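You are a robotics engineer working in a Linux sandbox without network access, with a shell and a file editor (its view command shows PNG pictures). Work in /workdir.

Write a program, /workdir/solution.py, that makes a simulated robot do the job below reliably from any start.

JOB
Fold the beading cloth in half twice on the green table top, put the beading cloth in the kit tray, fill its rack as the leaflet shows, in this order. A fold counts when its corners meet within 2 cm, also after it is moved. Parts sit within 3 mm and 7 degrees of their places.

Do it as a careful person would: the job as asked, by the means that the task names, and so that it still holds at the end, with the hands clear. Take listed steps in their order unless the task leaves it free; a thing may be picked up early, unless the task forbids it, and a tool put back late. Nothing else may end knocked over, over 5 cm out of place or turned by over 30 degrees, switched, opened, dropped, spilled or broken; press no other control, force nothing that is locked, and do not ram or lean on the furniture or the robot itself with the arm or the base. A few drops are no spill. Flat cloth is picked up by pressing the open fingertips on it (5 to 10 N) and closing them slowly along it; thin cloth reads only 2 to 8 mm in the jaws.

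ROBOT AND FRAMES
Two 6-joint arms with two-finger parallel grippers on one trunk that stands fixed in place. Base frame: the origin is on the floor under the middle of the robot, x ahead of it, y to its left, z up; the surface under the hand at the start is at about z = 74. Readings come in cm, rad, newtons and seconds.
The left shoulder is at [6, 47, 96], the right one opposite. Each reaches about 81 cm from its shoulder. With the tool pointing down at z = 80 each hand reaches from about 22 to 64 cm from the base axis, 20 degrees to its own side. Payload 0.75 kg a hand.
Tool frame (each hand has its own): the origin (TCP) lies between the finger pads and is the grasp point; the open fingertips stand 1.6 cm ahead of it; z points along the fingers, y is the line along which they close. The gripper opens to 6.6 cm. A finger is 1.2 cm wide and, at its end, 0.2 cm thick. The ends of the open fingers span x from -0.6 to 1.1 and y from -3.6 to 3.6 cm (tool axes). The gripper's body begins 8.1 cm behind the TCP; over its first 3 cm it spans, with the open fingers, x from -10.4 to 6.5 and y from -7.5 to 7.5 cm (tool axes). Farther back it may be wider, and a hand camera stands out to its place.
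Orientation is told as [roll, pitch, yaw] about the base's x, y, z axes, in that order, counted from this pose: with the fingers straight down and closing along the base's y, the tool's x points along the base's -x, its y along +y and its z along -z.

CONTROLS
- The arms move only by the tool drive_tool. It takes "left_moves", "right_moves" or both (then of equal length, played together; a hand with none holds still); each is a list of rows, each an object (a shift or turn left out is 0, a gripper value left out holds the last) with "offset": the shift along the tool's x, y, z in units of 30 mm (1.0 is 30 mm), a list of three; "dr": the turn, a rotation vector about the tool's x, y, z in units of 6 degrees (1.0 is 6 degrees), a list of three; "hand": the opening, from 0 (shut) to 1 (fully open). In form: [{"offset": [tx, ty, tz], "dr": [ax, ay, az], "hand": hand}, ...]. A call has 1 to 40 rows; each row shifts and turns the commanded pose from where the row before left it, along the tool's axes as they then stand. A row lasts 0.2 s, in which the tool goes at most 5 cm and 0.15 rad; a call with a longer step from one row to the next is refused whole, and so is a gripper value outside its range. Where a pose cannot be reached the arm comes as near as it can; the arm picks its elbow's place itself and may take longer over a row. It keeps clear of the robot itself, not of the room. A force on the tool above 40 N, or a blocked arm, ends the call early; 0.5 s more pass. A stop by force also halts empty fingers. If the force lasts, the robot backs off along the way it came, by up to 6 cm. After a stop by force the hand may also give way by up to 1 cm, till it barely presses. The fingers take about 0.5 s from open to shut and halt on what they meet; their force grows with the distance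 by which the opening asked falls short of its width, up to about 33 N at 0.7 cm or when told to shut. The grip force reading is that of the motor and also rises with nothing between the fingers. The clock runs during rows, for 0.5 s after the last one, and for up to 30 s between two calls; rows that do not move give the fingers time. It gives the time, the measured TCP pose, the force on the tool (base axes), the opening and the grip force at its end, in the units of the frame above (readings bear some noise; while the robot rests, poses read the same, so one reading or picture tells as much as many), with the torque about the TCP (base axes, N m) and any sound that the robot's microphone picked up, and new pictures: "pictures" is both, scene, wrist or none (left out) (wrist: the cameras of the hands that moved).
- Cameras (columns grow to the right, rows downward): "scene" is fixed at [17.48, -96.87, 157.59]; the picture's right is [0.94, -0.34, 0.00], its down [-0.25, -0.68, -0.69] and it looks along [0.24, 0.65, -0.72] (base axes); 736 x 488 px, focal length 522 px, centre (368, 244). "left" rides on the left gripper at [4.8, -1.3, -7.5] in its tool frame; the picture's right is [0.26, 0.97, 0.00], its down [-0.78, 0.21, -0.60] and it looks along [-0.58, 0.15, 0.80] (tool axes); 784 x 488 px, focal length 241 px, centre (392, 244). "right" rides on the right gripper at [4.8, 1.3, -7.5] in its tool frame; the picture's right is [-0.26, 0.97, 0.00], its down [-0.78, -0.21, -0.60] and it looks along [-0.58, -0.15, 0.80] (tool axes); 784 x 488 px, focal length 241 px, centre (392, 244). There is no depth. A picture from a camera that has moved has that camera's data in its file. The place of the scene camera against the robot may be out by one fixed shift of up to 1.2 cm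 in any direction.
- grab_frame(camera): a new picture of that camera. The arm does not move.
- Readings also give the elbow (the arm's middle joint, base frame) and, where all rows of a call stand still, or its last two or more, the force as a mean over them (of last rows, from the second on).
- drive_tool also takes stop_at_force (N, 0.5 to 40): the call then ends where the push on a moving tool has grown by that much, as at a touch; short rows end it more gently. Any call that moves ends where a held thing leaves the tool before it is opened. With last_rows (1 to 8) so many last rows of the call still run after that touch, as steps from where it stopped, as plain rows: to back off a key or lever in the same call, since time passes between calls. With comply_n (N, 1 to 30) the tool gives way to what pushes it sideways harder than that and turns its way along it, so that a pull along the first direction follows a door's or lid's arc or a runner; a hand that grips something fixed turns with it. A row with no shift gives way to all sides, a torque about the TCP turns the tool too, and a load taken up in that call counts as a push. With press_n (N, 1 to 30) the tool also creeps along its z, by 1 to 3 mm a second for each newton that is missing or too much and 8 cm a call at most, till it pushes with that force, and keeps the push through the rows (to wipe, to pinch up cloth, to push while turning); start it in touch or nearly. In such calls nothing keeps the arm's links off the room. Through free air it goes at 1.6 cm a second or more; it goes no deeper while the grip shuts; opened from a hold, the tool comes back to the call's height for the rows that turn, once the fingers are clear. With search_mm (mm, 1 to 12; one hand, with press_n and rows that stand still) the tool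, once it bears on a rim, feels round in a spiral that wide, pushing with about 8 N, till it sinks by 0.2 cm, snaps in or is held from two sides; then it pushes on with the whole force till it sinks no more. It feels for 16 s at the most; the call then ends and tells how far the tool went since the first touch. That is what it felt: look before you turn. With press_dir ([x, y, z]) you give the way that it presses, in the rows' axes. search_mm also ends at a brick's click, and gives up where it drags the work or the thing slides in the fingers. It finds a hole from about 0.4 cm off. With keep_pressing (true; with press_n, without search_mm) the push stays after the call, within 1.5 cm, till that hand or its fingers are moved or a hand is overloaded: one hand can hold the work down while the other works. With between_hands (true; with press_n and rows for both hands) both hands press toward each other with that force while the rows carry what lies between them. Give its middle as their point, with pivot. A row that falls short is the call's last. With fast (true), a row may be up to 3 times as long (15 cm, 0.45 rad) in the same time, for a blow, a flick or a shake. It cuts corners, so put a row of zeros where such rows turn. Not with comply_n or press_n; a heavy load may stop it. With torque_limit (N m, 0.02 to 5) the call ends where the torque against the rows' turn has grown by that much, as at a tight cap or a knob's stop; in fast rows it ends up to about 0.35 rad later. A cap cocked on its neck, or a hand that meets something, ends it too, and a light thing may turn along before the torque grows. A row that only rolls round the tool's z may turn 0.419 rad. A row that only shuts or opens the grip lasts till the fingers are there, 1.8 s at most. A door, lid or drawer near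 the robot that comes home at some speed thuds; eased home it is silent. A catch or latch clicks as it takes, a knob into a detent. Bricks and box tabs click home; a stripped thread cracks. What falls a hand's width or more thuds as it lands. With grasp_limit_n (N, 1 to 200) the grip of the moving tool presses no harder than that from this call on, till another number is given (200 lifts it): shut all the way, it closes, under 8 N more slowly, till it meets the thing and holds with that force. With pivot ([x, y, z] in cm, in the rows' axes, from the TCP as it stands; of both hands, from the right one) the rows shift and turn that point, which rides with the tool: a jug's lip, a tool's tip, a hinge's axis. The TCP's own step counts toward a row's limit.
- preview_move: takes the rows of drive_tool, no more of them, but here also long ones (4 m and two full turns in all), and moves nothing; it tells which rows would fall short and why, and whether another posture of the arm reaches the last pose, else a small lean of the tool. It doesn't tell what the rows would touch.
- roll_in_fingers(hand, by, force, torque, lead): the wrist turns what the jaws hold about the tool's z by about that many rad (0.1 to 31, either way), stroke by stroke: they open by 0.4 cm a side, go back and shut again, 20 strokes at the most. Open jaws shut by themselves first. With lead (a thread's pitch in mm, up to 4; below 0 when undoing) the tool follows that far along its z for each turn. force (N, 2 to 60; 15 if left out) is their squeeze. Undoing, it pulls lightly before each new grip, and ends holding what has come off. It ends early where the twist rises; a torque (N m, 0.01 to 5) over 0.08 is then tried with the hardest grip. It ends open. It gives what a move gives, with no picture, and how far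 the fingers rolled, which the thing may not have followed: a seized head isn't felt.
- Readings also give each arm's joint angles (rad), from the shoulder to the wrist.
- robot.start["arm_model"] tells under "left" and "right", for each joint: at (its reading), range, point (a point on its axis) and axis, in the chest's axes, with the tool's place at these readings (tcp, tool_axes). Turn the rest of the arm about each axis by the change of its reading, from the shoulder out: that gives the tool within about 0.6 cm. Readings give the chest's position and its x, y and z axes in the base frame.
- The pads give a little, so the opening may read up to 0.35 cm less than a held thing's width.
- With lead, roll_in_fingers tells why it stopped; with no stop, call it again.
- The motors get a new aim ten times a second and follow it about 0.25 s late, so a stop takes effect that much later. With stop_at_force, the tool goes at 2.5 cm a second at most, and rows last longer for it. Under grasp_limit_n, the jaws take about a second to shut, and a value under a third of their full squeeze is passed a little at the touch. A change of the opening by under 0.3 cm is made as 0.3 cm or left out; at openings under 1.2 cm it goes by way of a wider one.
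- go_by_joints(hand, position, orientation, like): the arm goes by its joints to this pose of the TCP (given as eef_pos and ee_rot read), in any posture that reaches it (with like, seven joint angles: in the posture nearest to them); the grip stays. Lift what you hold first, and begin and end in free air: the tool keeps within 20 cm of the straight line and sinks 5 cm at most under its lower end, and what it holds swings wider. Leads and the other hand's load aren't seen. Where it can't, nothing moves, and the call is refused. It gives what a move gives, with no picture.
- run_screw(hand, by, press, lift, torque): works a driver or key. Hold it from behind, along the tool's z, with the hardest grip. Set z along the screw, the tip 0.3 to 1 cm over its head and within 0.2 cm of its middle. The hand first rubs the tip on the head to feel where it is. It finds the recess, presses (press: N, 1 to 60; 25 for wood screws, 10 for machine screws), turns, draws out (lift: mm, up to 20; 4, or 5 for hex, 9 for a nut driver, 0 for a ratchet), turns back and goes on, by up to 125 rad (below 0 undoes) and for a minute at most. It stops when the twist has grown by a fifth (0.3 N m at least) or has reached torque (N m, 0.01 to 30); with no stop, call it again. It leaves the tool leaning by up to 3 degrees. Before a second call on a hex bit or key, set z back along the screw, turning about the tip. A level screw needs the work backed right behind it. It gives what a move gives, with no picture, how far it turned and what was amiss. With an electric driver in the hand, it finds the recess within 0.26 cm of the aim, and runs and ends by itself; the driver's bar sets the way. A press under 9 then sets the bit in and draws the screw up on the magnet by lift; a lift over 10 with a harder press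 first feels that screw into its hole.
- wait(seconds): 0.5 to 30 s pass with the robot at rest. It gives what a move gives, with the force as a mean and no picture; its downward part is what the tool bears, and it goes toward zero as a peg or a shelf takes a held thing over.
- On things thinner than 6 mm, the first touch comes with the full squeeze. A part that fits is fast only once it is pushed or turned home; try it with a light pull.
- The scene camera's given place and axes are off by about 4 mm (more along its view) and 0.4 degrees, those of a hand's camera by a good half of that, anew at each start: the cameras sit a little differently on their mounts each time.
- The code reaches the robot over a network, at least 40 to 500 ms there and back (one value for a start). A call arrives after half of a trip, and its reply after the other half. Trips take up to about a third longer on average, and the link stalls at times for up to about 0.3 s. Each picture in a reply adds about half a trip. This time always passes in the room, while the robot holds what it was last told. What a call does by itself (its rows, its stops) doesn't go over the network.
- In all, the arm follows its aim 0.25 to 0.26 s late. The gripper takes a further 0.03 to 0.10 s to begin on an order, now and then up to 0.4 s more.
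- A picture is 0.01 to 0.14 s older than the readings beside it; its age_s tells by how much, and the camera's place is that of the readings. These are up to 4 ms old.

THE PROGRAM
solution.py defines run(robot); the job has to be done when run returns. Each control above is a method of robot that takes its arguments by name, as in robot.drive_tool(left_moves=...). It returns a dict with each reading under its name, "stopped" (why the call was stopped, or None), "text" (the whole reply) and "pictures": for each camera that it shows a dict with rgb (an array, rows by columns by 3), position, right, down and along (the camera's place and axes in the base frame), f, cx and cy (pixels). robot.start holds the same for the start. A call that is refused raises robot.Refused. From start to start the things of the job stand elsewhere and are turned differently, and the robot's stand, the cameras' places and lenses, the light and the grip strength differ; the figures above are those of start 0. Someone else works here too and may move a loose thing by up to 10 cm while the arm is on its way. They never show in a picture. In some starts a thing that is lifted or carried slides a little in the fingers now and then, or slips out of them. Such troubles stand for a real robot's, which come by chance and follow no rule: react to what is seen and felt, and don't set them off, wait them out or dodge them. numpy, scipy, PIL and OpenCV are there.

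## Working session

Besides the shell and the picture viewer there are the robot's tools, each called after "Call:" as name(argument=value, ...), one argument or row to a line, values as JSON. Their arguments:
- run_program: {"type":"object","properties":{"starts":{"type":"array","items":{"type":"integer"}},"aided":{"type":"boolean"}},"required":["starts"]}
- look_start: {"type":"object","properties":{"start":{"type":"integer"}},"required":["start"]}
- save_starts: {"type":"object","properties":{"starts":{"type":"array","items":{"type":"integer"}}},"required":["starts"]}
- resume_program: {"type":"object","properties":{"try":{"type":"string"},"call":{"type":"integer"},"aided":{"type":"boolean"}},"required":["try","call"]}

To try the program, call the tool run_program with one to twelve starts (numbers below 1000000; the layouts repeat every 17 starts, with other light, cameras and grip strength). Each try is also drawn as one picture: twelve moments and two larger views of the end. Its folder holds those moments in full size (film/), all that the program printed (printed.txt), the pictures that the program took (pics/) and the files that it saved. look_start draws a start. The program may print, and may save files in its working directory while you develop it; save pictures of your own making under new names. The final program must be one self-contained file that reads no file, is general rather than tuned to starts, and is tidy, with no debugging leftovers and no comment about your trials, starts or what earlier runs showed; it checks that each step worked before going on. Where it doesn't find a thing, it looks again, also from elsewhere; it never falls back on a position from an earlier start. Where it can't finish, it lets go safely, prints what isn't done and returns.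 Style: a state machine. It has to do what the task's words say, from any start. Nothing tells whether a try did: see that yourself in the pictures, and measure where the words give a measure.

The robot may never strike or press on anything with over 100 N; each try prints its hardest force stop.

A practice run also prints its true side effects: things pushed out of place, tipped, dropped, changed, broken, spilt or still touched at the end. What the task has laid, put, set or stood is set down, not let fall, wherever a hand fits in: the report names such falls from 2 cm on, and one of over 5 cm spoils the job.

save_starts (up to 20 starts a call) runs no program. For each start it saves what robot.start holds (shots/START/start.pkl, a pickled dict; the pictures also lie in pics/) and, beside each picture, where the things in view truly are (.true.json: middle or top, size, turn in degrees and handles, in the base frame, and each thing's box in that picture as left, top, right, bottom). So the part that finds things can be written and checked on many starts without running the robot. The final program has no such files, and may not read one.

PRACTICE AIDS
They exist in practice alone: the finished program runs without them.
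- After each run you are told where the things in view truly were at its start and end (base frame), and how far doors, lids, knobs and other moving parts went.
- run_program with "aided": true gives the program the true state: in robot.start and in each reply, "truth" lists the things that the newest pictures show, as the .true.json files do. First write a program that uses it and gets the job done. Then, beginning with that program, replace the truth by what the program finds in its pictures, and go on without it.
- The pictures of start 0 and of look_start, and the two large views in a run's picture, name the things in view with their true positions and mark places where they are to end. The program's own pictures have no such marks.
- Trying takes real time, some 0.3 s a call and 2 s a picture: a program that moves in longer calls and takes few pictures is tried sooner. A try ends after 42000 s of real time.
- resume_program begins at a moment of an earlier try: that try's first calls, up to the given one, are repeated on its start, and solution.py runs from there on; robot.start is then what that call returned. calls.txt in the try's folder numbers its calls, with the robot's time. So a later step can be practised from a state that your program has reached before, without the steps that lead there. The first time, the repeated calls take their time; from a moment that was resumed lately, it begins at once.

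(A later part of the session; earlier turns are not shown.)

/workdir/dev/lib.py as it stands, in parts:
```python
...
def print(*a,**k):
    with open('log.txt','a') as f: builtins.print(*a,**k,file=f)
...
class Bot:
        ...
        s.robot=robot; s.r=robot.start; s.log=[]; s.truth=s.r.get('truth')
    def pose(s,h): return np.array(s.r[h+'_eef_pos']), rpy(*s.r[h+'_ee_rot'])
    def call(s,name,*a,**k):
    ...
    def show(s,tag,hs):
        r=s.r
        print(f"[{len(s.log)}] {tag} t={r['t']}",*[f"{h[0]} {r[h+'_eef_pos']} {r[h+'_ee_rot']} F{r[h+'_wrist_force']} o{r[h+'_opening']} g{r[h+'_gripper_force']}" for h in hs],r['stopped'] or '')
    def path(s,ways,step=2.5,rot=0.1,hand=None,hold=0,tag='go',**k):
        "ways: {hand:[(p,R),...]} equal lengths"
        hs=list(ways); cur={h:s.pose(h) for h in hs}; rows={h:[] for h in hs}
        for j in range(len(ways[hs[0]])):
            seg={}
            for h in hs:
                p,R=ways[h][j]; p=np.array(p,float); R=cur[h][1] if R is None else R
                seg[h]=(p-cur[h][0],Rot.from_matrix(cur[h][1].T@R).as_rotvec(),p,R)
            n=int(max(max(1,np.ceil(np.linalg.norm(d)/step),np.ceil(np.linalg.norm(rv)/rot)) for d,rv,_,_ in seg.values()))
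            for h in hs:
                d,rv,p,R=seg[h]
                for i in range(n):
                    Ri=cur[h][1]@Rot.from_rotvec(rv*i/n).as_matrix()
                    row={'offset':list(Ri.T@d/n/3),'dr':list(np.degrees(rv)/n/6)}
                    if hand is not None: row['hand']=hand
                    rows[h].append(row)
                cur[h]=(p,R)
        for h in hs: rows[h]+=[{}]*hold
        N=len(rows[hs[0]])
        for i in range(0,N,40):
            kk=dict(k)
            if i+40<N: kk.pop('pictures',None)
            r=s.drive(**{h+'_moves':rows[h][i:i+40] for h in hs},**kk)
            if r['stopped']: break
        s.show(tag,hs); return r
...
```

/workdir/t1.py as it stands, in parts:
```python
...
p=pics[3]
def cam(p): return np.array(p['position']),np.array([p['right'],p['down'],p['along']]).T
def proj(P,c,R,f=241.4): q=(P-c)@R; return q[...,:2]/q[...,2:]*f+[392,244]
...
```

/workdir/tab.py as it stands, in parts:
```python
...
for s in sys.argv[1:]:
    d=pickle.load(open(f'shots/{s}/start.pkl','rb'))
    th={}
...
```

View /workdir/v/a.png

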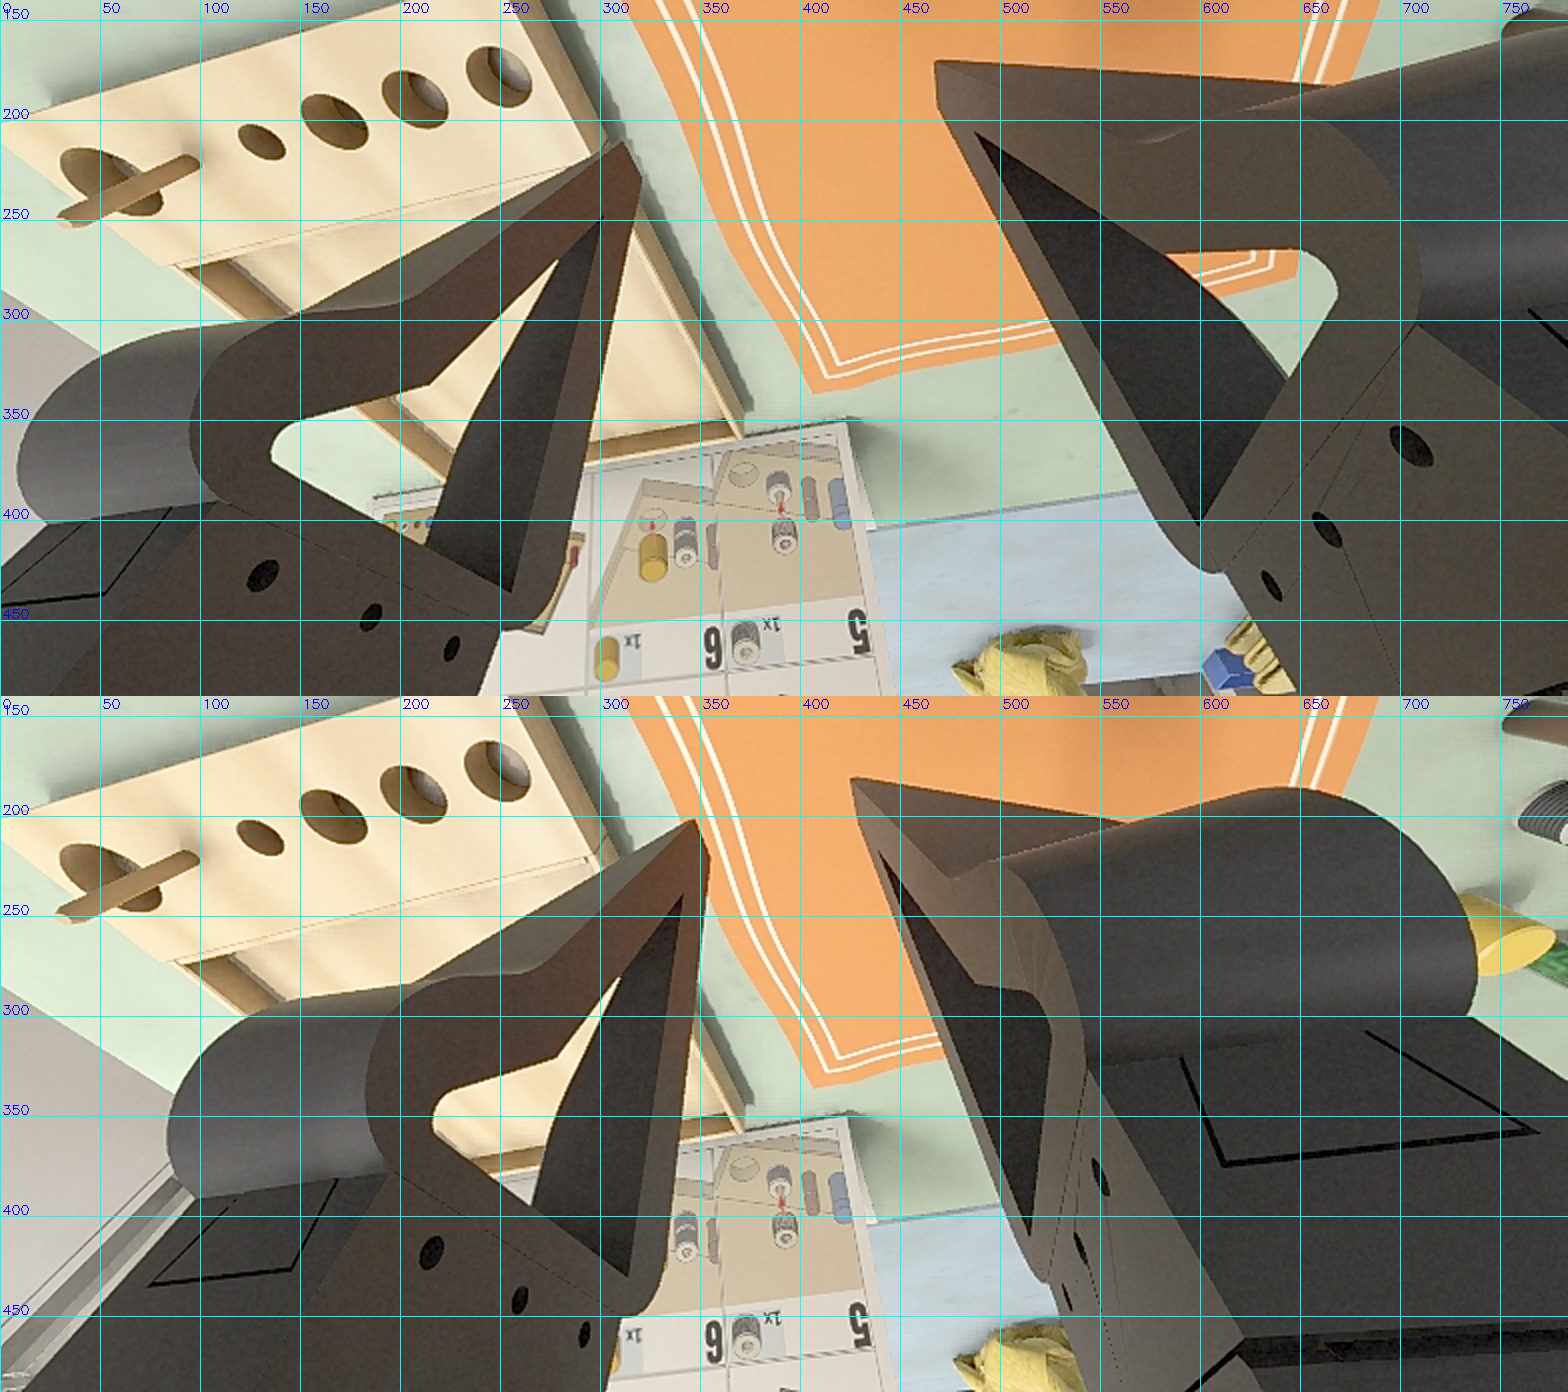

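```bash
cd /workdir; cat > dev/vis.py <<'E'
import numpy as np, cv2
from scipy.spatial.transform import Rotation as Rot
from scipy.optimize import least_squares
from scipy import ndimage
def rot(v): return Rot.from_rotvec(v).as_matrix()
def camof(p): return np.array(p['position'],float),Rot.from_matrix(np.array([p['right'],p['down'],p['along']]).T).as_matrix()
def proj(P,c,R,f=241.4,pp=(391.5,243.5)):
    q=(np.asarray(P)-c)@R; return q[...,:2]/np.maximum(q[...,2:],0.3)*f+pp
def sample(img,uv):
    uv=np.asarray(uv,np.float32); sh=uv.shape[:-1]
    m=uv.reshape(sh[0],-1,2)
    o=cv2.remap(img,m[...,0],m[...,1],cv2.INTER_LINEAR,borderMode=cv2.BORDER_REPLICATE)
    return o.reshape(sh+img.shape[2:])
def scan(img,uv,n,reach,sign=1,w=1):
    "strongest step of scalar img along n; sign=+1: rises along n"
    s=np.arange(-reach-1,reach+1.01,0.5); t=np.stack([-n[:,1],n[:,0]],1)
    pr=sum(sample(img,uv[:,None]+n[:,None]*s[None,:,None]+k*t[:,None]) for k in range(-w,w+1))/(2*w+1)
    g=(pr[:,4:]-pr[:,:-4]); s=s[2:-2]
    g=np.linalg.norm(g,axis=2) if g.ndim==3 else (g*sign if sign else abs(g))
    i=np.argmax(g*(1-0.4*(s/reach)**2),1); ok=(i>0)&(i<len(s)-1); i=np.clip(i,1,len(s)-2); k=np.arange(len(i))
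    a,b,c=g[k,i-1],g[k,i],g[k,i+1]
    d=np.clip(0.5*(a-c)/np.minimum(a-2*b+c,-1e-6),-1,1)
    return s[i]+0.5*d,b*ok
E
cat > t2.py <<'E'
import sys,pickle; sys.path.insert(0,'dev')
from vis import *; from lib import rpy
np.set_printoptions(precision=3,suppress=True,linewidth=160)
def mount(h):
    s=1 if h=='right' else -1
    R=Rot.from_matrix(np.array([[-0.2555*s,0.9668,0],[-0.7756,-0.205*s,-0.597],[-0.5772,-0.1525*s,0.8022]]).T).as_matrix()
    return np.array([4.76,1.27*s,-7.52]),R
obs=[]
for s in range(17):
    r=pickle.load(open(f'shots/{s}/start.pkl','rb'))
    for h in('left','right'): obs.append(((s,h),r[h+'_opening'],r['pictures'][h]['rgb']))
    if s<6: print([ (rpy(*r[h+'_ee_rot']).T@(r['pictures'][h]['position']-r[h+'_eef_pos'])) for h in ('left','right')])
for s in (0,6,12):
    for n,k,r in pickle.load(open(f'runs/005_start{s}/log.pkl','rb'))[-8:-1]:
        for h in('left','right'): obs.append(((s,h),r[h+'_opening'],r['pictures'][h]['rgb']))
c,R=mount('right')
def place(P,o,sg): P=np.array(P,float); return (P+[0,o/2,0])*[1,sg,1]
def tri(l):
    return least_squares(lambda P:np.concatenate([proj(place(P,o,sg),c,R)-u for o,sg,u in l]),[0,0,0.]).x
A=tri([(6.59,-1,(312,211)),(3.3,-1,(348,202)),(6.59,1,(468,171)),(3.3,1,(426,179))])
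B=tri([(6.59,-1,(321,228)),(3.3,-1,(355,220)),(6.59,1,(470,195)),(3.3,1,(429,203))])
def triline(P0,l,z):
    def f(x):
        out=[]
        for o,sg,u in l:
            a,b=proj(place(P0,o,sg),c,R),proj(place([x[0],x[1],z],o,sg),c,R); d=(b-a)/np.linalg.norm(b-a); out.append(d[0]*(u[1]-a[1])-d[1]*(u[0]-a[0]))
        return out
    return np.r_[least_squares(f,[0,0.]).x,z]
C=triline(A,[(6.59,-1,(148,297)),(3.3,-1,(205,283)),(6.59,1,(665,183)),(3.3,1,(562,203))],-2)
D=triline(B,[(6.59,-1,(280,430)),(3.3,-1,(333,420)),(6.59,1,(580,402)),(3.3,1,(515,420))],-4)
print(A,B,C,D)
keys=sorted({k for k,_,_ in obs}); 
M=np.zeros((len(keys),6)); G=np.array([A,B,C,D])
imgs=[np.log(cv2.GaussianBlur(im.astype(np.float32).mean(2),(0,0),0.7)+40) for _,_,im in obs]
LINES=[(0,2,np.linspace(0.03,0.75,20)),(1,3,np.linspace(0.03,0.95,20)),(0,1,np.linspace(0.25,0.75,4))]
def model(G,m,h,o):
    c,R=mount(h); c=c+m[:3]; R=rot(m[3:])@R; U=[];N=[]
    for sg in(1,-1):
        g=place(G,o,sg); mid=proj(g.mean(0),c,R)
        for i,j,t in LINES:
            u=proj(g[i]+t[:,None]*(g[j]-g[i]),c,R); d=u[-1]-u[0]; n=np.array([-d[1],d[0]])/np.linalg.norm(d)
            if n@(u.mean(0)-mid)<0:n=-n
            U.append(u);N.append(np.tile(n,(len(t),1)))
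    return np.vstack(U),np.vstack(N)
from scipy.sparse import lil_matrix
for reach in (14,10,5,3,2):
    ms=[]
    for (k,o,_),im in zip(obs,imgs):
        u,n=model(G,M[keys.index(k)],k[1],o); d,st=scan(im,u,n,reach); ms.append((u+n*d[:,None],n,st>0.15))
    def f(x):
        g=x[:12].reshape(4,3); m=x[12:].reshape(-1,6); out=[]
        for (k,o,_),(t,n,ok) in zip(obs,ms):
            e=((model(g,m[keys.index(k)],k[1],o)[0]-t)*n).sum(1)*ok; out.append(e/np.sqrt(1+(e/(reach/4))**2)**0.9)
        return np.concatenate(out+[(m/[.2,.2,.2,.004,.004,.004]).ravel()*1.0,[(g[2,2]+2)*100,(g[3,2]+4)*100]])
    x=least_squares(f,np.r_[G.ravel(),M.ravel()],max_nfev=4).x; G=x[:12].reshape(4,3); M=x[12:].reshape(-1,6)
    print(reach,np.median(abs(f(x))),G.ravel())
M[:,3:]=np.degrees(M[:,3:])
print(M[:8]); 
for h in('left','right'): m=M[[k[1]==h for k in keys]]; print(h,m.mean(0),m.std(0))
E
time python3 t2.py
```

```text
[array([ 4.777, -1.228, -7.585]), array([ 4.719,  1.284, -7.469])]
[array([ 4.714, -1.313, -7.628]), array([ 4.783,  1.192, -7.437])]
[array([ 4.75 , -1.198, -7.64 ]), array([ 4.69 ,  1.266, -7.447])]
[array([ 4.839, -1.303, -7.603]), array([ 4.794,  1.302, -7.44 ])]
[array([ 4.764, -1.181, -7.657]), array([ 4.689,  1.326, -7.448])]
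[array([ 4.717, -1.22 , -7.592]), array([ 4.708,  1.232, -7.45 ])]
[ 0.804 -0.001  1.604] [-0.077 -0.056  1.42 ] [ 1.536  1.709 -2.   ] [-2.171  0.568 -4.   ]
14 0.28255435824840286 [ 0.774  0.047  1.673 -0.207  0.018  1.552  1.497  1.757 -2.001 -2.181  0.565 -3.996]
10 0.1308755380888475 [ 0.779  0.064  1.778 -0.178  0.017  1.622  1.519  1.818 -2.    -2.209  0.576 -4.   ]
5 0.10664594335169683 [ 0.766  0.062  1.726 -0.189  0.012  1.562  1.495  1.79  -2.    -2.188  0.562 -4.   ]
3 0.10350309812880065 [ 0.764  0.063  1.73  -0.189  0.012  1.559  1.493  1.791 -2.    -2.184  0.559 -4.   ]
2 0.09895288067054675 [ 0.759  0.067  1.747 -0.186  0.011  1.555  1.496  1.788 -2.    -2.175  0.556 -4.   ]
[[-0.076  0.055 -0.159 -0.136 -0.031 -0.179]
 [-0.027  0.122 -0.142  0.04   0.158  0.425]
 [ 0.206 -0.042 -0.297  0.03   0.008 -0.105]
 [ 0.003 -0.258  0.037 -0.039  0.02   0.195]
 [-0.015  0.025 -0.047 -0.054 -0.021 -0.069]
 [ 0.115  0.063 -0.004  0.061  0.042  0.058]
 [-0.153 -0.044  0.181  0.148 -0.036 -0.197]
 [-0.12  -0.19   0.235  0.05   0.044  0.132]]
left [ 0.024 -0.061 -0.036  0.034 -0.    -0.103] [0.148 0.177 0.159 0.098 0.051 0.112]
right [-0.024  0.014  0.036 -0.028  0.     0.172] [0.114 0.143 0.192 0.097 0.058 0.117]
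real	1m5.082s
user	1m8.266s
sys	0m0.535s
```

```bash
cd /workdir
cat > t3.py <<'E'
import sys,pickle; sys.path.insert(0,'dev')
from vis import *; from lib import rpy
np.set_printoptions(precision=3,suppress=True,linewidth=180)
TAB={0:(54.5,-2),6:(59.5,3),12:(49.5,-7)}
# geometry: holes x, ys(5), radii(3), ztop, wall z, bevel
G0=np.array([3.35,10,6.1,2.15,-1.6,-9.8,1.35,0.9,1.8,76.4,76.4,0.0,0.0])
def model(G,T):
    ox,oy=T[0]-24.5,T[1]-33.5; P=[];D=[];K=[]
    def line(a,b,n,k):
        a,b=np.array(a,float),np.array(b,float); t=(np.arange(n)+.5)/n; P.append(a+t[:,None]*(b-a)); D.append(np.tile((b-a)/np.linalg.norm(b-a),(n,1))); K.extend([k]*n)
    a=np.arange(24)/24*2*np.pi
    for y,r in zip(G[1:6],[G[6]]*3+[G[7],G[8]]):
        P.append(np.c_[ox+G[0]+r*np.cos(a),oy+y+r*np.sin(a),0*a+G[9]]); D.append(np.c_[-np.sin(a),np.cos(a),0*a]); K.extend([0]*24)
    z=G[9]
    line((ox,oy-12,z),(ox,oy+12,z),30,1); line((ox,oy+12,z),(ox+8,oy+12,z),10,2); line((ox+8,oy-12,z),(ox,oy-12,z),10,3)
    z=G[10]
    line((ox+9,oy+12,z),(ox+32,oy+12,z),20,2); line((ox+32,oy-12,z),(ox+9,oy-12,z),20,3)
    x0,x1,y0,y1=T[0]-29.5,T[0]+29.5,T[1]-59.5,T[1]+59.5; z=74-G[11]
    line((x0,y0,z),(x0,y1,z),120,4); line((x0,y1,z),(x1,y1,z),60,5); line((x1-G[12],y1,74),(x1-G[12],y0+45,74),80,6); line((x0+35,y0,z),(x0,y0,z),40,7)
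    return np.vstack(P),np.vstack(D),np.array(K)
def fmask(h):
    m=np.zeros((488,784),np.uint8)
    cv2.fillPoly(m,[np.array([(312,211),(321,228),(275,450),(240,488),(0,488),(0,350),(50,318),(148,297)]),np.array([(468,171),(470,195),(600,425),(650,488),(784,488),(784,150),(665,183)])],1)
    m=cv2.dilate(m,np.ones((31,31),np.uint8))
    return m if h=='right' else m[:,::-1]
views=[]
for s in TAB:
    for n,k,r in pickle.load(open(f'runs/005_start{s}/log.pkl','rb'))[:25]:
        h='right'; p=r['pictures'][h]; im=cv2.GaussianBlur(p['rgb'].astype(np.float32),(0,0),0.7); lg=np.log(im+15)
        views.append(dict(s=s,h=h,r={a:b for a,b in r.items() if a!='pictures'},cam=camof(p),lum=lg.mean(2),green=lg[...,1]-lg[...,0],gb=lg[...,1]-lg[...,2],x=np.zeros(6),rgb=p['rgb']))
def cam(v,x): return v['cam'][0]+x[:3],rot(x[3:])@v['cam'][1]
def measure(v,G,reach):
    P,D,K=model(G,TAB[v['s']]); c,R=cam(v,v['x']); u=proj(P,c,R); t=proj(P+0.01*D,c,R)-u; t/=np.linalg.norm(t,axis=1)[:,None]+1e-9; n=np.c_[t[:,1],-t[:,0]]
    ok=((P-c)@R[:,2]>3)&(u[:,0]>4)&(u[:,0]<779)&(u[:,1]>4)&(u[:,1]<483)
    ok[ok]=fmask(v['h'])[u[ok,1].astype(int),u[ok,0].astype(int)]==0
    ox,oy=TAB[v['s']][0]-24.5,TAB[v['s']][1]-33.5
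    ok&=~((K==1)&(c[0]<ox))&~((K==2)&(c[1]>oy+12))&~((K==3)&(c[1]<oy-12))&~((K==4)&(c[0]<ox-5))
    d=np.zeros(len(P));st=d.copy()
    for sel,im,sg,th in((K==0,'lum',-1,0.15),((K>0)&(K<4),'green',-1,0.08),(np.isin(K,(4,5,7)),'green',1,0.06),(K==6,'gb',1,0.05)):
        i=np.flatnonzero(sel&ok)
        if len(i): d[i],a=scan(v[im],u[i],n[i],reach,sg); st[i]=a>th
    i=np.flatnonzero(st); return i,u[i]+n[i]*d[i,None],n[i]
def res(v,P,x,m): return ((proj(P[m[0]],*cam(v,x))-m[1])*m[2]).sum(1)
G=G0.copy()
def fit(v,reaches):
    P=model(G,TAB[v['s']])[0]
    for reach in reaches:
        m=v['m']=measure(v,G,reach)
        v['x']=least_squares(lambda x:np.r_[res(v,P,x,m),x/[1,1,1,.06,.06,.06]],v['x'],loss='cauchy',f_scale=max(reach/5,0.6)).x
for v in views: fit(v,(30,20,12,6,3))
for it in range(4):
    A=[];b=[]
    for v in views:
        fit(v,(3,)); m=v['m']; T=TAB[v['s']]; P=model(G,T)[0]; e=res(v,P,v['x'],m); w=1/np.sqrt(1+(e/0.6)**2)
        Jx=np.array([res(v,P,v['x']+d,m)-e for d in np.eye(6)*1e-5]).T/1e-5*w[:,None]
        Jg=np.array([res(v,model(G+d,T)[0],v['x'],m)-e for d in np.eye(len(G))*1e-5]).T/1e-5*w[:,None]
        Q=np.eye(len(e))-Jx@np.linalg.pinv(Jx); A.append(Q@Jg); b.append(Q@(e*w))
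    G-=np.linalg.lstsq(np.vstack(A),np.concatenate(b),rcond=None)[0]; print(G,np.median(abs(np.concatenate(b))))
out=[]
for v in views:
    fit(v,(3,2)); P=model(G,TAB[v['s']])[0]; e=res(v,P,v['x'],v['m']); J=np.array([res(v,P,v['x']+d,v['m'])-e for d in np.eye(6)*1e-5]).T/1e-5
    out.append(dict(s=v['s'],r=v['r'],true=cam(v,v['x']),given=v['cam'],H=J.T@J,n=len(e),med=np.median(abs(e))))
    Rt=rpy(*v['r']['right_ee_rot'])
    if v['s']!=6: print(v['s'],len(e),round(np.median(abs(e)),2),v['x'][:3].round(2),np.degrees(v['x'][3:]).round(1),'tool',np.degrees(Rt.T@v['x'][3:]).round(1),np.round(v['r']['right_joint angles'],1),(Rt.T@(v['cam'][0]-v['r']['right_eef_pos'])).round(2))
pickle.dump(out,open('poses.pkl','wb'))
E
time python3 t3.py
```

```text
[ 3.339  9.965  6.034  2.081 -1.676 -9.833  1.319  0.879  1.803 76.053 75.967  0.386  0.739] 0.38536172211248565
[ 3.346  9.949  5.983  2.004 -1.756 -9.899  1.3    0.861  1.801 75.34  75.184  1.082  1.929] 0.34156389195187753
[ 3.37   9.955  5.954  1.954 -1.803 -9.934  1.29   0.852  1.795 74.684 74.46   1.718  2.996] 0.3066374830115507
[ 3.543  9.88   5.882  1.893 -1.85  -9.913  1.279  0.843  1.774 74.501 74.092  2.12   3.221] 0.2730683984982061
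0 123 0.37 [ 2.94 -0.67 -1.16] [ 3.  10.6 -1.1] tool [-8.6  6.9  1.3] [ 0.5  0.1  0.   2.1  0.   0.9 -0.1] [ 4.71  1.27 -7.45]
0 68 0.09 [-1.2  -0.52 -8.5 ] [ 6.5  5.1 12.4] tool [ -7.1  -3.8 -12.6] [ 0.6  0.4  0.   1.5  0.   1.3 -0.6] [ 4.73  1.23 -7.46]
0 71 0.55 [ 13.61 -11.42  -1.28] [19.5 21.  -8.6] tool [ 9.9 27.   8.4] [0.4 0.2 0.  1.6 0.  1.4 1.5] [ 4.76  1.32 -7.45]
0 55 0.48 [ 3.16 -0.74 -1.21] [ 2.   8.9 -0.8] tool [-6.8  4.8  3.8] [ 0.2 -0.   0.   2.3  0.4  0.6 -0.9] [ 4.73  1.25 -7.43]
0 60 0.72 [ 2.26 -0.06 -0.36] [ 7.6 16.9 -5.3] tool [-10.6   7.4  14.3] [ 0.8 -0.2  0.   2.4 -0.1  0.4  0.1] [ 4.78  1.25 -7.43]
0 31 0.19 [-0.07 -0.44 -2.32] [ 0.9 -1.7 -1.6] tool [-1.6 -1.5  1.1] [-0.   0.   0.   2.   0.5  0.9  0.3] [ 4.74  1.32 -7.45]
0 103 0.31 [ 0.2   0.9  -1.81] [-1.3  1.6 -2.2] tool [2.  0.6 2.2] [ 0.7  0.1  0.   2.2 -0.   0.9  1.3] [ 4.75  1.31 -7.45]
0 112 0.15 [-1.28 -0.66 -0.19] [ 4.  -1.8  0.5] tool [-4.2  1.3 -0.5] [ 0.5  0.4  0.   1.5 -0.   1.3  1.3] [ 4.77  1.33 -7.45]
0 15 0.06 [ 0.   -0.02  0.01] [-0.1  0.1  0.2] tool [-0.   0.1 -0.2] [ 0.5 -0.2  0.   2.4 -0.4  0.5  0.6] [ 4.74  1.25 -7.43]
0 70 0.59 [ 7.1  -0.01  1.4 ] [ 1.2 16.2 -4.4] tool [-7.9 11.8  9.1] [ 0.4 -0.4  0.   2.3  0.2  0.8 -0.3] [ 4.77  1.26 -7.43]
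0 35 0.53 [ 4.08  1.75 -6.72] [-6.8  2.8 -4.6] tool [ 8.5 -1.3  0.9] [ 0.9 -0.4  0.   2.3 -0.5  1.   1.6] [ 4.76  1.3  -7.45]
0 22 0.07 [-0.   -0.03  0.05] [-8.9  0.9  0.6] tool [ 6.7 -1.2 -5.7] [ 0.7  0.1  0.   2.2 -0.8  0.6  1.6] [ 4.76  1.32 -7.46]
0 91 0.4 [ -5.2  -11.76  -5.83] [15.5 -9.3  7.3] tool [-18.1  -0.6  -7.2] [ 0.7 -0.3  0.   2.1 -0.   1.3  1.2] [ 4.76  1.31 -7.47]
0 88 0.35 [-0.66  1.54 -0.84] [-0.6 -0.8  0.6] tool [ 0.3 -0.9 -0.6] [0.2 0.  0.  1.9 0.  1.2 0.6] [ 4.73  1.3  -7.45]
0 46 0.37 [-0.4  -5.93 -4.32] [10.1  7.3 -1. ] tool [-12.5   0.9   1. ] [ 0.3  0.2  0.   1.6  0.   1.4 -0.2] [ 4.69  1.25 -7.46]
0 0 nan [ 0. -0.  0.] [ 0. -0. -0.] tool [ 0. -0.  0.] [ 0.8  0.4  0.   1.7 -0.2  0.9  0.5] [ 4.74  1.26 -7.47]
0 26 0.09 [-0.37 -0.61 -0.69] [3.1 2.5 0.1] tool [-3.3  2.2 -0. ] [ 0.9  0.1  0.   2.  -0.   1.   0.8] [ 4.73  1.3  -7.47]
0 19 0.3 [  1.23  -7.02 -22.92] [-36.4  -4.4  16.7] tool [ 28.1 -23.5 -16.7] [0.8 0.2 0.  1.7 0.  1.2 1.4] [ 4.74  1.29 -7.46]
0 16 0.54 [-0.25  2.43 -3.89] [-10.1  -1.   -1.8] tool [ 4.4 -9.1  1.8] [0.7 0.1 0.  2.2 0.  0.9 1.7] [ 4.77  1.28 -7.45]
0 22 0.1 [ 0.04 -8.89  2.11] [21.1  0.7  0.1] tool [-12.2  17.2  -0.2] [0.2 0.3 0.  1.6 0.  1.2 1.1] [ 4.76  1.31 -7.45]
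0 98 0.28 [-2.27  0.36 -1.99] [ 0.9 -2.8  0.3] tool [-0.1 -2.9 -0.3] [ 0.8  0.3  0.   1.6 -0.   1.3  0.5] [ 4.71  1.27 -7.45]
0 41 0.15 [ 1.68 -2.07 -2.77] [ 2.8  1.6 -5.9] tool [-2.1  2.5  5.8] [0.3 0.3 0.  1.4 0.  1.5 0.6] [ 4.73  1.3  -7.46]
0 34 0.59 [10.5  -8.9  -2.24] [12.2 18.5 -4.1] tool [10.7 19.4  4.2] [0.4 0.4 0.  1.3 0.  1.4 1.5] [ 4.77  1.32 -7.45]
0 92 0.58 [ 3.95 -1.97  0.97] [ 6.  14.9  0.3] tool [-16.    0.3  -0.5] [ 0.9  0.1  0.   2.  -0.   1.  -0.3] [ 4.75  1.22 -7.46]
0 75 0.21 [-0.27 -0.01 -1.49] [ 1.6  1.2 -0.6] tool [-1.6  1.1  0.6] [ 0.9  0.4  0.   1.6 -0.   1.1  0.8] [ 4.69  1.28 -7.46]
12 57 0.46 [-0.3  -3.45  0.41] [ 9.   2.4 -0.8] tool [-8.7 -3.3  0.8] [ 0.5  0.1  0.   2.2  0.   0.9 -0.1] [ 4.84  1.22 -7.44]
12 44 0.12 [  0.     0.   -28.95] [17.7  0.1  0. ] tool [ -7.  -16.3  -0.1] [ 0.6  0.3  0.   1.7  0.   1.2 -0.6] [ 4.85  1.28 -7.42]
12 62 0.26 [-0.3  -7.55 -5.46] [4.1 2.  1.1] tool [-0.1  4.6 -1.1] [0.4 0.1 0.  1.7 0.  1.3 1.5] [ 4.73  1.16 -7.42]
12 23 0.29 [-3.83  7.53 -5.72] [-15.4 -10.1 -14. ] tool [22.1  3.2  6.3] [ 0.2 -0.1  0.   2.4  0.4  0.6 -0.9] [ 4.88  1.25 -7.47]
12 47 0.81 [1.41 0.15 0.22] [  4.7  20.8 -10.5] tool [-7.8 12.  19. ] [ 0.8 -0.2  0.   2.4 -0.1  0.4  0.1] [ 4.85  1.23 -7.51]
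12 21 0.63 [ 0.31 -0.6  -3.98] [-0.3  2.5 -5. ] tool [ 1.9 -0.6  5.2] [-0.  -0.1  0.   2.2  0.5  0.9  0.3] [ 4.77  1.16 -7.49]
12 37 0.11 [ 0.1  -0.4  -1.24] [-0.9  1.6 -1.3] tool [1.6 0.8 1.3] [ 0.7  0.1  0.   2.2 -0.   0.9  1.3] [ 4.77  1.16 -7.43]
12 27 0.54 [-2.87  0.19 -3.2 ] [-6.5 -0.   9.9] tool [ 4.9 -4.4 -9.8] [0.6 0.3 0.  1.7 0.  1.2 1.3] [ 4.73  1.2  -7.42]
12 13 0.24 [-1.88  0.24  0.43] [ 0.1  0.7 11. ] tool [  0.7   0.1 -11. ] [0.6 0.2 0.  2.  0.  1.  1.4] [ 4.73  1.2  -7.4 ]
12 22 0.12 [ -2.26  -2.07 -14.39] [-26.3   1.1   1.1] tool [ 14.3 -21.7  -4.7] [ 0.4  0.1  0.   1.9 -0.1  1.   1.4] [ 4.72  1.19 -7.44]
12 8 0.86 [-0.12  0.    0.12] [7.9 2.6 1.1] tool [-7.2 -4.1 -0.9] [ 0.5  0.3  0.   1.6 -0.   1.2 -0.3] [ 4.82  1.23 -7.44]
12 0 nan [0. 0. 0.] [-0.  0.  0.] tool [ 0. -0. -0.] [ 0.7 -0.   0.   2.3 -0.9  0.6  1.7] [ 4.85  1.18 -7.5 ]
12 115 0.49 [-8.96 -6.8  -1.57] [  9.8 -12.4   2.3] tool [-14.7  -5.9  -2.2] [ 0.7 -0.3  0.   2.1 -0.   1.3  1.2] [ 4.77  1.18 -7.43]
12 102 0.39 [-12.34  -2.18  -1.6 ] [  5.  -23.3  -0.7] tool [-12.5 -20.3   0.2] [ 0.2 -0.1  0.   2.   0.   1.2  0.6] [ 4.77  1.18 -7.46]
12 4 0.2 [0.06 0.02 0.07] [-1.  -2.7  4.2] tool [ 2.3 -1.8 -4.2] [ 0.4  0.1  0.   1.7 -0.   1.3 -0.2] [ 4.82  1.23 -7.45]
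12 2 0.7 [-0.04  0.   -0.08] [-0.2  3.4  0.1] tool [-1.3  3.1 -0.1] [ 0.9  0.3  0.   1.8 -0.2  0.9  0.6] [ 4.82  1.22 -7.46]
12 39 0.93 [  1.43  -0.35 -11.17] [-19.2  -0.4  -2.6] tool [19.1  1.4  2.5] [0.9 0.1 0.  2.  0.  1.  0.8] [ 4.84  1.2  -7.43]
12 83 0.3 [ 6.2  -1.01 -2.83] [-7.7  6.7  1.7] tool [10.1  1.4 -1.7] [0.9 0.2 0.  1.7 0.  1.2 1.4] [ 4.76  1.19 -7.44]
12 116 0.27 [ 0.51 -0.39 -1.13] [-0.9  2.2 -1.6] tool [2.3 0.4 1.6] [0.7 0.1 0.  2.2 0.  0.9 1.8] [ 4.71  1.21 -7.44]
12 29 0.6 [-7.01  6.31 -0.16] [-9.6 -9.4 15.4] tool [ -1.4 -13.3 -15.4] [0.2 0.2 0.  1.8 0.  1.1 1.2] [ 4.77  1.16 -7.44]
12 37 0.3 [-0.9   8.22 -0.65] [-8.   0.6 -0.9] tool [7.5 2.8 0.8] [ 0.8  0.2  0.   1.6 -0.   1.3  0.5] [ 4.8   1.21 -7.42]
12 34 0.27 [ 0.16 -8.   -6.2 ] [ 5.8 12.3 -4.5] tool [-1.3 13.5  4.5] [0.3 0.2 0.  1.6 0.  1.4 0.7] [ 4.76  1.19 -7.42]
12 65 0.25 [-12.67   5.42 -17.82] [-29.5  -5.7  20.3] tool [  8.5 -28.6 -20.6] [ 0.5  0.2  0.   1.5 -0.   1.4  1.5] [ 4.74  1.18 -7.43]
12 28 0.41 [3.4  0.48 0.25] [  0.2   9.1 -11.9] tool [-8.5  3.5 11.8] [ 0.9  0.1  0.   2.1 -0.   1.  -0.3] [ 4.84  1.28 -7.43]
12 42 0.23 [ 1.95  4.81 -2.08] [-4.7  2.3 -5.7] tool [4.6 2.4 5.7] [0.9 0.4 0.  1.7 0.  1.1 0.8] [ 4.82  1.17 -7.39]
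numpy/_core/fromnumeric.py:3860: RuntimeWarning: Mean of empty slice.
  return _methods._mean(a, axis=axis, dtype=dtype,
numpy/_core/_methods.py:144: RuntimeWarning: invalid value encountered in scalar divide
  ret = ret.dtype.type(ret / rcount)

real	0m8.545s
user	0m8.561s
sys	0m0.485s
```

```bash
cd /workdir; sed -i "s/'green',-1,0.08)/'green',1,0.08)/; s/'green',1,0.06)/'green',-1,0.06)/; s/'gb',1,0.05)/'gb',-1,0.05)/; s/if v\['s'\]!=6: print.*/if v['s']==0 or v['s']==12 and len(e)>180: print(v['s'],len(e),round(np.median(abs(e)),2),v['x'][:3].round(2),np.degrees(v['x'][3:]).round(1),'tool',np.degrees(Rt.T@v['x'][3:]).round(1),np.round(v['r']['right_joint angles'],1))/" t3.py; python3 t3.py
```

```text
[ 3.461  9.95   6.048  2.143 -1.567 -9.623  1.274  0.852  1.794 75.171 74.98   1.054  2.054] 0.34599842885427057
[ 3.508  9.912  6.001  2.085 -1.636 -9.688  1.251  0.82   1.775 74.607 74.423  1.333  3.082] 0.23493172937123546
[ 3.535  9.903  5.982  2.059 -1.668 -9.714  1.248  0.812  1.771 74.657 74.442  1.256  2.712] 0.19325880933076384
[ 3.542  9.898  5.981  2.061 -1.658 -9.684  1.251  0.82   1.78  74.823 74.535  1.078  2.408] 0.19225410817349903
0 225 0.4 [-0.32 -0.26 -1.35] [ 2.4  0.5 -1. ] tool [-2.3 -1.   1. ] [ 0.5  0.1  0.   2.1  0.   0.9 -0.1]
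0 89 0.23 [-0.04  0.55 -0.4 ] [0.2 1.  0. ] tool [-1.   0.2 -0. ] [ 0.6  0.4  0.   1.5  0.   1.3 -0.6]
0 217 0.16 [-0.32 -0.83 -0.65] [4.7 0.3 0.6] tool [-1.9  4.3 -0.7] [0.4 0.2 0.  1.6 0.  1.4 1.5]
0 185 0.29 [-0.16 -0.53 -1.12] [ 1.9 -1.  -1.6] tool [ 0.  -2.1  1.6] [ 0.2 -0.   0.   2.3  0.4  0.6 -0.9]
0 135 0.14 [ 0.62 -0.71 -0.86] [ 1.1  1.4 -1.2] tool [-0.7  0.3  1.9] [ 0.8 -0.2  0.   2.4 -0.1  0.4  0.1]
0 52 0.24 [ 0.54  0.79 -0.03] [-0.3 -1.  -0.4] tool [-0.4 -1.1 -0.1] [-0.   0.   0.   2.   0.5  0.9  0.3]
0 133 0.25 [ 0.03 -0.37 -1.11] [ 2.6  1.5 -1.1] tool [-1.3  2.6  1.1] [ 0.7  0.1  0.   2.2 -0.   0.9  1.3]
0 188 0.17 [ 0.04 -0.74 -0.64] [4.1 1.3 0.2] tool [-2.2  3.7 -0.3] [ 0.5  0.4  0.   1.5 -0.   1.3  1.3]
0 0 nan [-0.  0.  0.] [-0. -0. -0.] tool [ 0.  0. -0.] [ 0.5 -0.2  0.   2.4 -0.4  0.5  0.6]
0 168 0.18 [ 0.22  0.01 -1.52] [ 2.1  0.1 -0. ] tool [-1.6 -1.2  0.8] [ 0.4 -0.4  0.   2.3  0.2  0.8 -0.3]
0 199 0.13 [-0.47 -0.32 -1.52] [ 1.1  2.7 -0.1] tool [0.4 2.8 0.5] [ 0.9 -0.4  0.   2.3 -0.5  1.   1.6]
0 18 0.24 [ 0.24 -0.46 -0.41] [-0.6  5.1 -0.6] tool [ 2.   4.7 -0.4] [ 0.7  0.1  0.   2.2 -0.8  0.6  1.6]
0 61 0.29 [ 0.13  0.81 -1.67] [-5.2  2.5 -2.1] tool [ 5.8 -0.4  2.1] [ 0.7 -0.3  0.   2.1 -0.   1.3  1.2]
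0 22 0.44 [ 0.4  -0.03 -2.25] [ 0.1  0.4 -7.2] tool [-0.   0.3  7.2] [0.2 0.  0.  1.9 0.  1.2 0.6]
0 44 0.11 [-2.05 -1.48 -0.97] [-1.5  0.4 -6.5] tool [1.1 1.1 6.5] [ 0.3  0.2  0.   1.6  0.   1.4 -0.2]
0 52 0.1 [-0.06  0.1  -0.6 ] [ 1.7  2.7 -0.2] tool [-2.6  1.8  0.7] [ 0.8  0.4  0.   1.7 -0.2  0.9  0.5]
0 41 0.1 [-0.01  0.13 -0.91] [ 1.8  2.2 -2. ] tool [-2.  2.  2.] [ 0.9  0.1  0.   2.  -0.   1.   0.8]
0 57 0.19 [-0.89 -3.91 -2.02] [1.3 0.3 0.5] tool [-0.9  1.  -0.5] [0.8 0.2 0.  1.7 0.  1.2 1.4]
0 136 0.21 [-0.27 -0.23 -1.7 ] [ 1.7 -0.1 -1.2] tool [-1.   1.4  1.2] [0.7 0.1 0.  2.2 0.  0.9 1.7]
0 72 0.14 [ 0.41 -1.13 -0.76] [ 4.8  0.9 -0.6] tool [-2.2  4.3  0.5] [0.2 0.3 0.  1.6 0.  1.2 1.1]
0 115 0.36 [ 1.48 -0.43  1.99] [4.  6.1 2. ] tool [-5.6  4.7 -2. ] [ 0.8  0.3  0.   1.6 -0.   1.3  0.5]
0 117 0.33 [-0.16 -0.89 -0.81] [4.4 0.5 0.9] tool [-4.   2.  -0.9] [0.3 0.3 0.  1.4 0.  1.5 0.6]
0 216 0.12 [ 0.12 -0.75 -0.79] [4.3 1.2 1. ] tool [-0.9  4.4 -1. ] [0.4 0.4 0.  1.3 0.  1.4 1.5]
0 134 0.26 [-0.05 -0.37  0.04] [ 1.3  2.2 -0.3] tool [-2.6 -0.3  0.3] [ 0.9  0.1  0.   2.  -0.   1.  -0.3]
0 61 0.15 [ 0.81 -1.25 -0.37] [ 2.4  3.1 -0.2] tool [-2.4  3.   0.2] [ 0.9  0.4  0.   1.6 -0.   1.1  0.8]
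12 190 0.24 [ 0.13 -0.29 -1.02] [-0.7  3.3 -1.7] tool [-1.3  3.1  1.8] [ 0.5  0.1  0.   2.2  0.   0.9 -0.1]
12 190 0.19 [ 0.71 -0.75 -0.9 ] [ 0.8  3.6 -1.2] tool [2.8 2.3 1.2] [0.4 0.1 0.  1.7 0.  1.3 1.5]
12 183 0.17 [ 0.83 -0.37 -0.86] [-0.4  3.7 -1.2] tool [2.8 2.5 1.2] [0.6 0.3 0.  1.7 0.  1.2 1.3]
12 198 0.33 [ 0.95 -0.45 -1.74] [-2.   3.6 -1.6] tool [4.1 0.1 1.6] [0.7 0.1 0.  2.2 0.  0.9 1.8]
12 199 0.16 [ 0.38 -0.37 -1.3 ] [-2.   3.4 -1.1] tool [1.  3.8 1.1] [ 0.8  0.2  0.   1.6 -0.   1.3  0.5]
12 186 0.21 [ 1.04 -0.88 -0.82] [ 0.7  3.9 -1.4] tool [3.2 2.4 1.4] [ 0.5  0.2  0.   1.5 -0.   1.4  1.5]
numpy/_core/fromnumeric.py:3860: RuntimeWarning: Mean of empty slice.
  return _methods._mean(a, axis=axis, dtype=dtype,
numpy/_core/_methods.py:144: RuntimeWarning: invalid value encountered in scalar divide
  ret = ret.dtype.type(ret / rcount)
```

```bash
cd /workdir; python3 - <<'E'
s=open('t3.py').read()
s=s.replace("76.4,76.4,0.0,0.0])","76.2,76.2,0.5,0.5,0.5])")
s=s.replace("x0,x1,y0,y1=T[0]-29.5,T[0]+29.5,T[1]-59.5,T[1]+59.5; z=74-G[11]","x0,x1,y0,y1=T[0]-29.5-G[11],T[0]+29.5+G[12],T[1]-59.5-G[13],T[1]+59.5+G[13]; z=73.9")
s=s.replace("x1-G[12]","x1")
s=s.replace("        fit(v,(3,)); m=","        if len(v['m'][0])<130: continue\n        fit(v,(3,)); m=")
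s=s.replace("if v['s']==0 or v['s']==12 and len(e)>180: print","if 0: print")
s+='''
ims=[]
for v in [views[i] for i in (0,2,7,12)]:
    im=cv2.resize(v['rgb'],None,fx=2,fy=2,interpolation=cv2.INTER_CUBIC); P=model(G,TAB[v['s']])[0]; c,R=cam(v,v['x'])
    for u in proj(P[(P-c)@R[:,2]>2],c,R): cv2.circle(im,tuple(np.round(np.clip(u*2+.5,-9,3000)).astype(int).tolist()),1,(255,0,255),-1)
    ims.append(im[:760,300:1100])
cv2.imwrite('v/a.png',np.vstack([np.hstack(ims[:2]),np.hstack(ims[2:])])[...,::-1])
'''
open('t3.py','w').write(s)
E
python3 t3.py 2>/dev/null
```

```text
[ 3.507  9.932  6.033  2.129 -1.579 -9.584  1.268  0.847  1.787 76.423 76.107  0.427  0.551  0.526] 0.34727581366215765
[ 3.519  9.923  6.028  2.133 -1.557 -9.526  1.252  0.832  1.786 76.475 76.094  0.434  0.553  0.553] 0.22326913306892493
[ 3.523  9.917  6.025  2.135 -1.552 -9.504  1.252  0.833  1.79  76.464 76.059  0.429  0.504  0.509] 0.1826857245180744
[ 3.522  9.913  6.024  2.139 -1.546 -9.49   1.252  0.833  1.791 76.453 76.037  0.422  0.474  0.478] 0.1848491959897363
```

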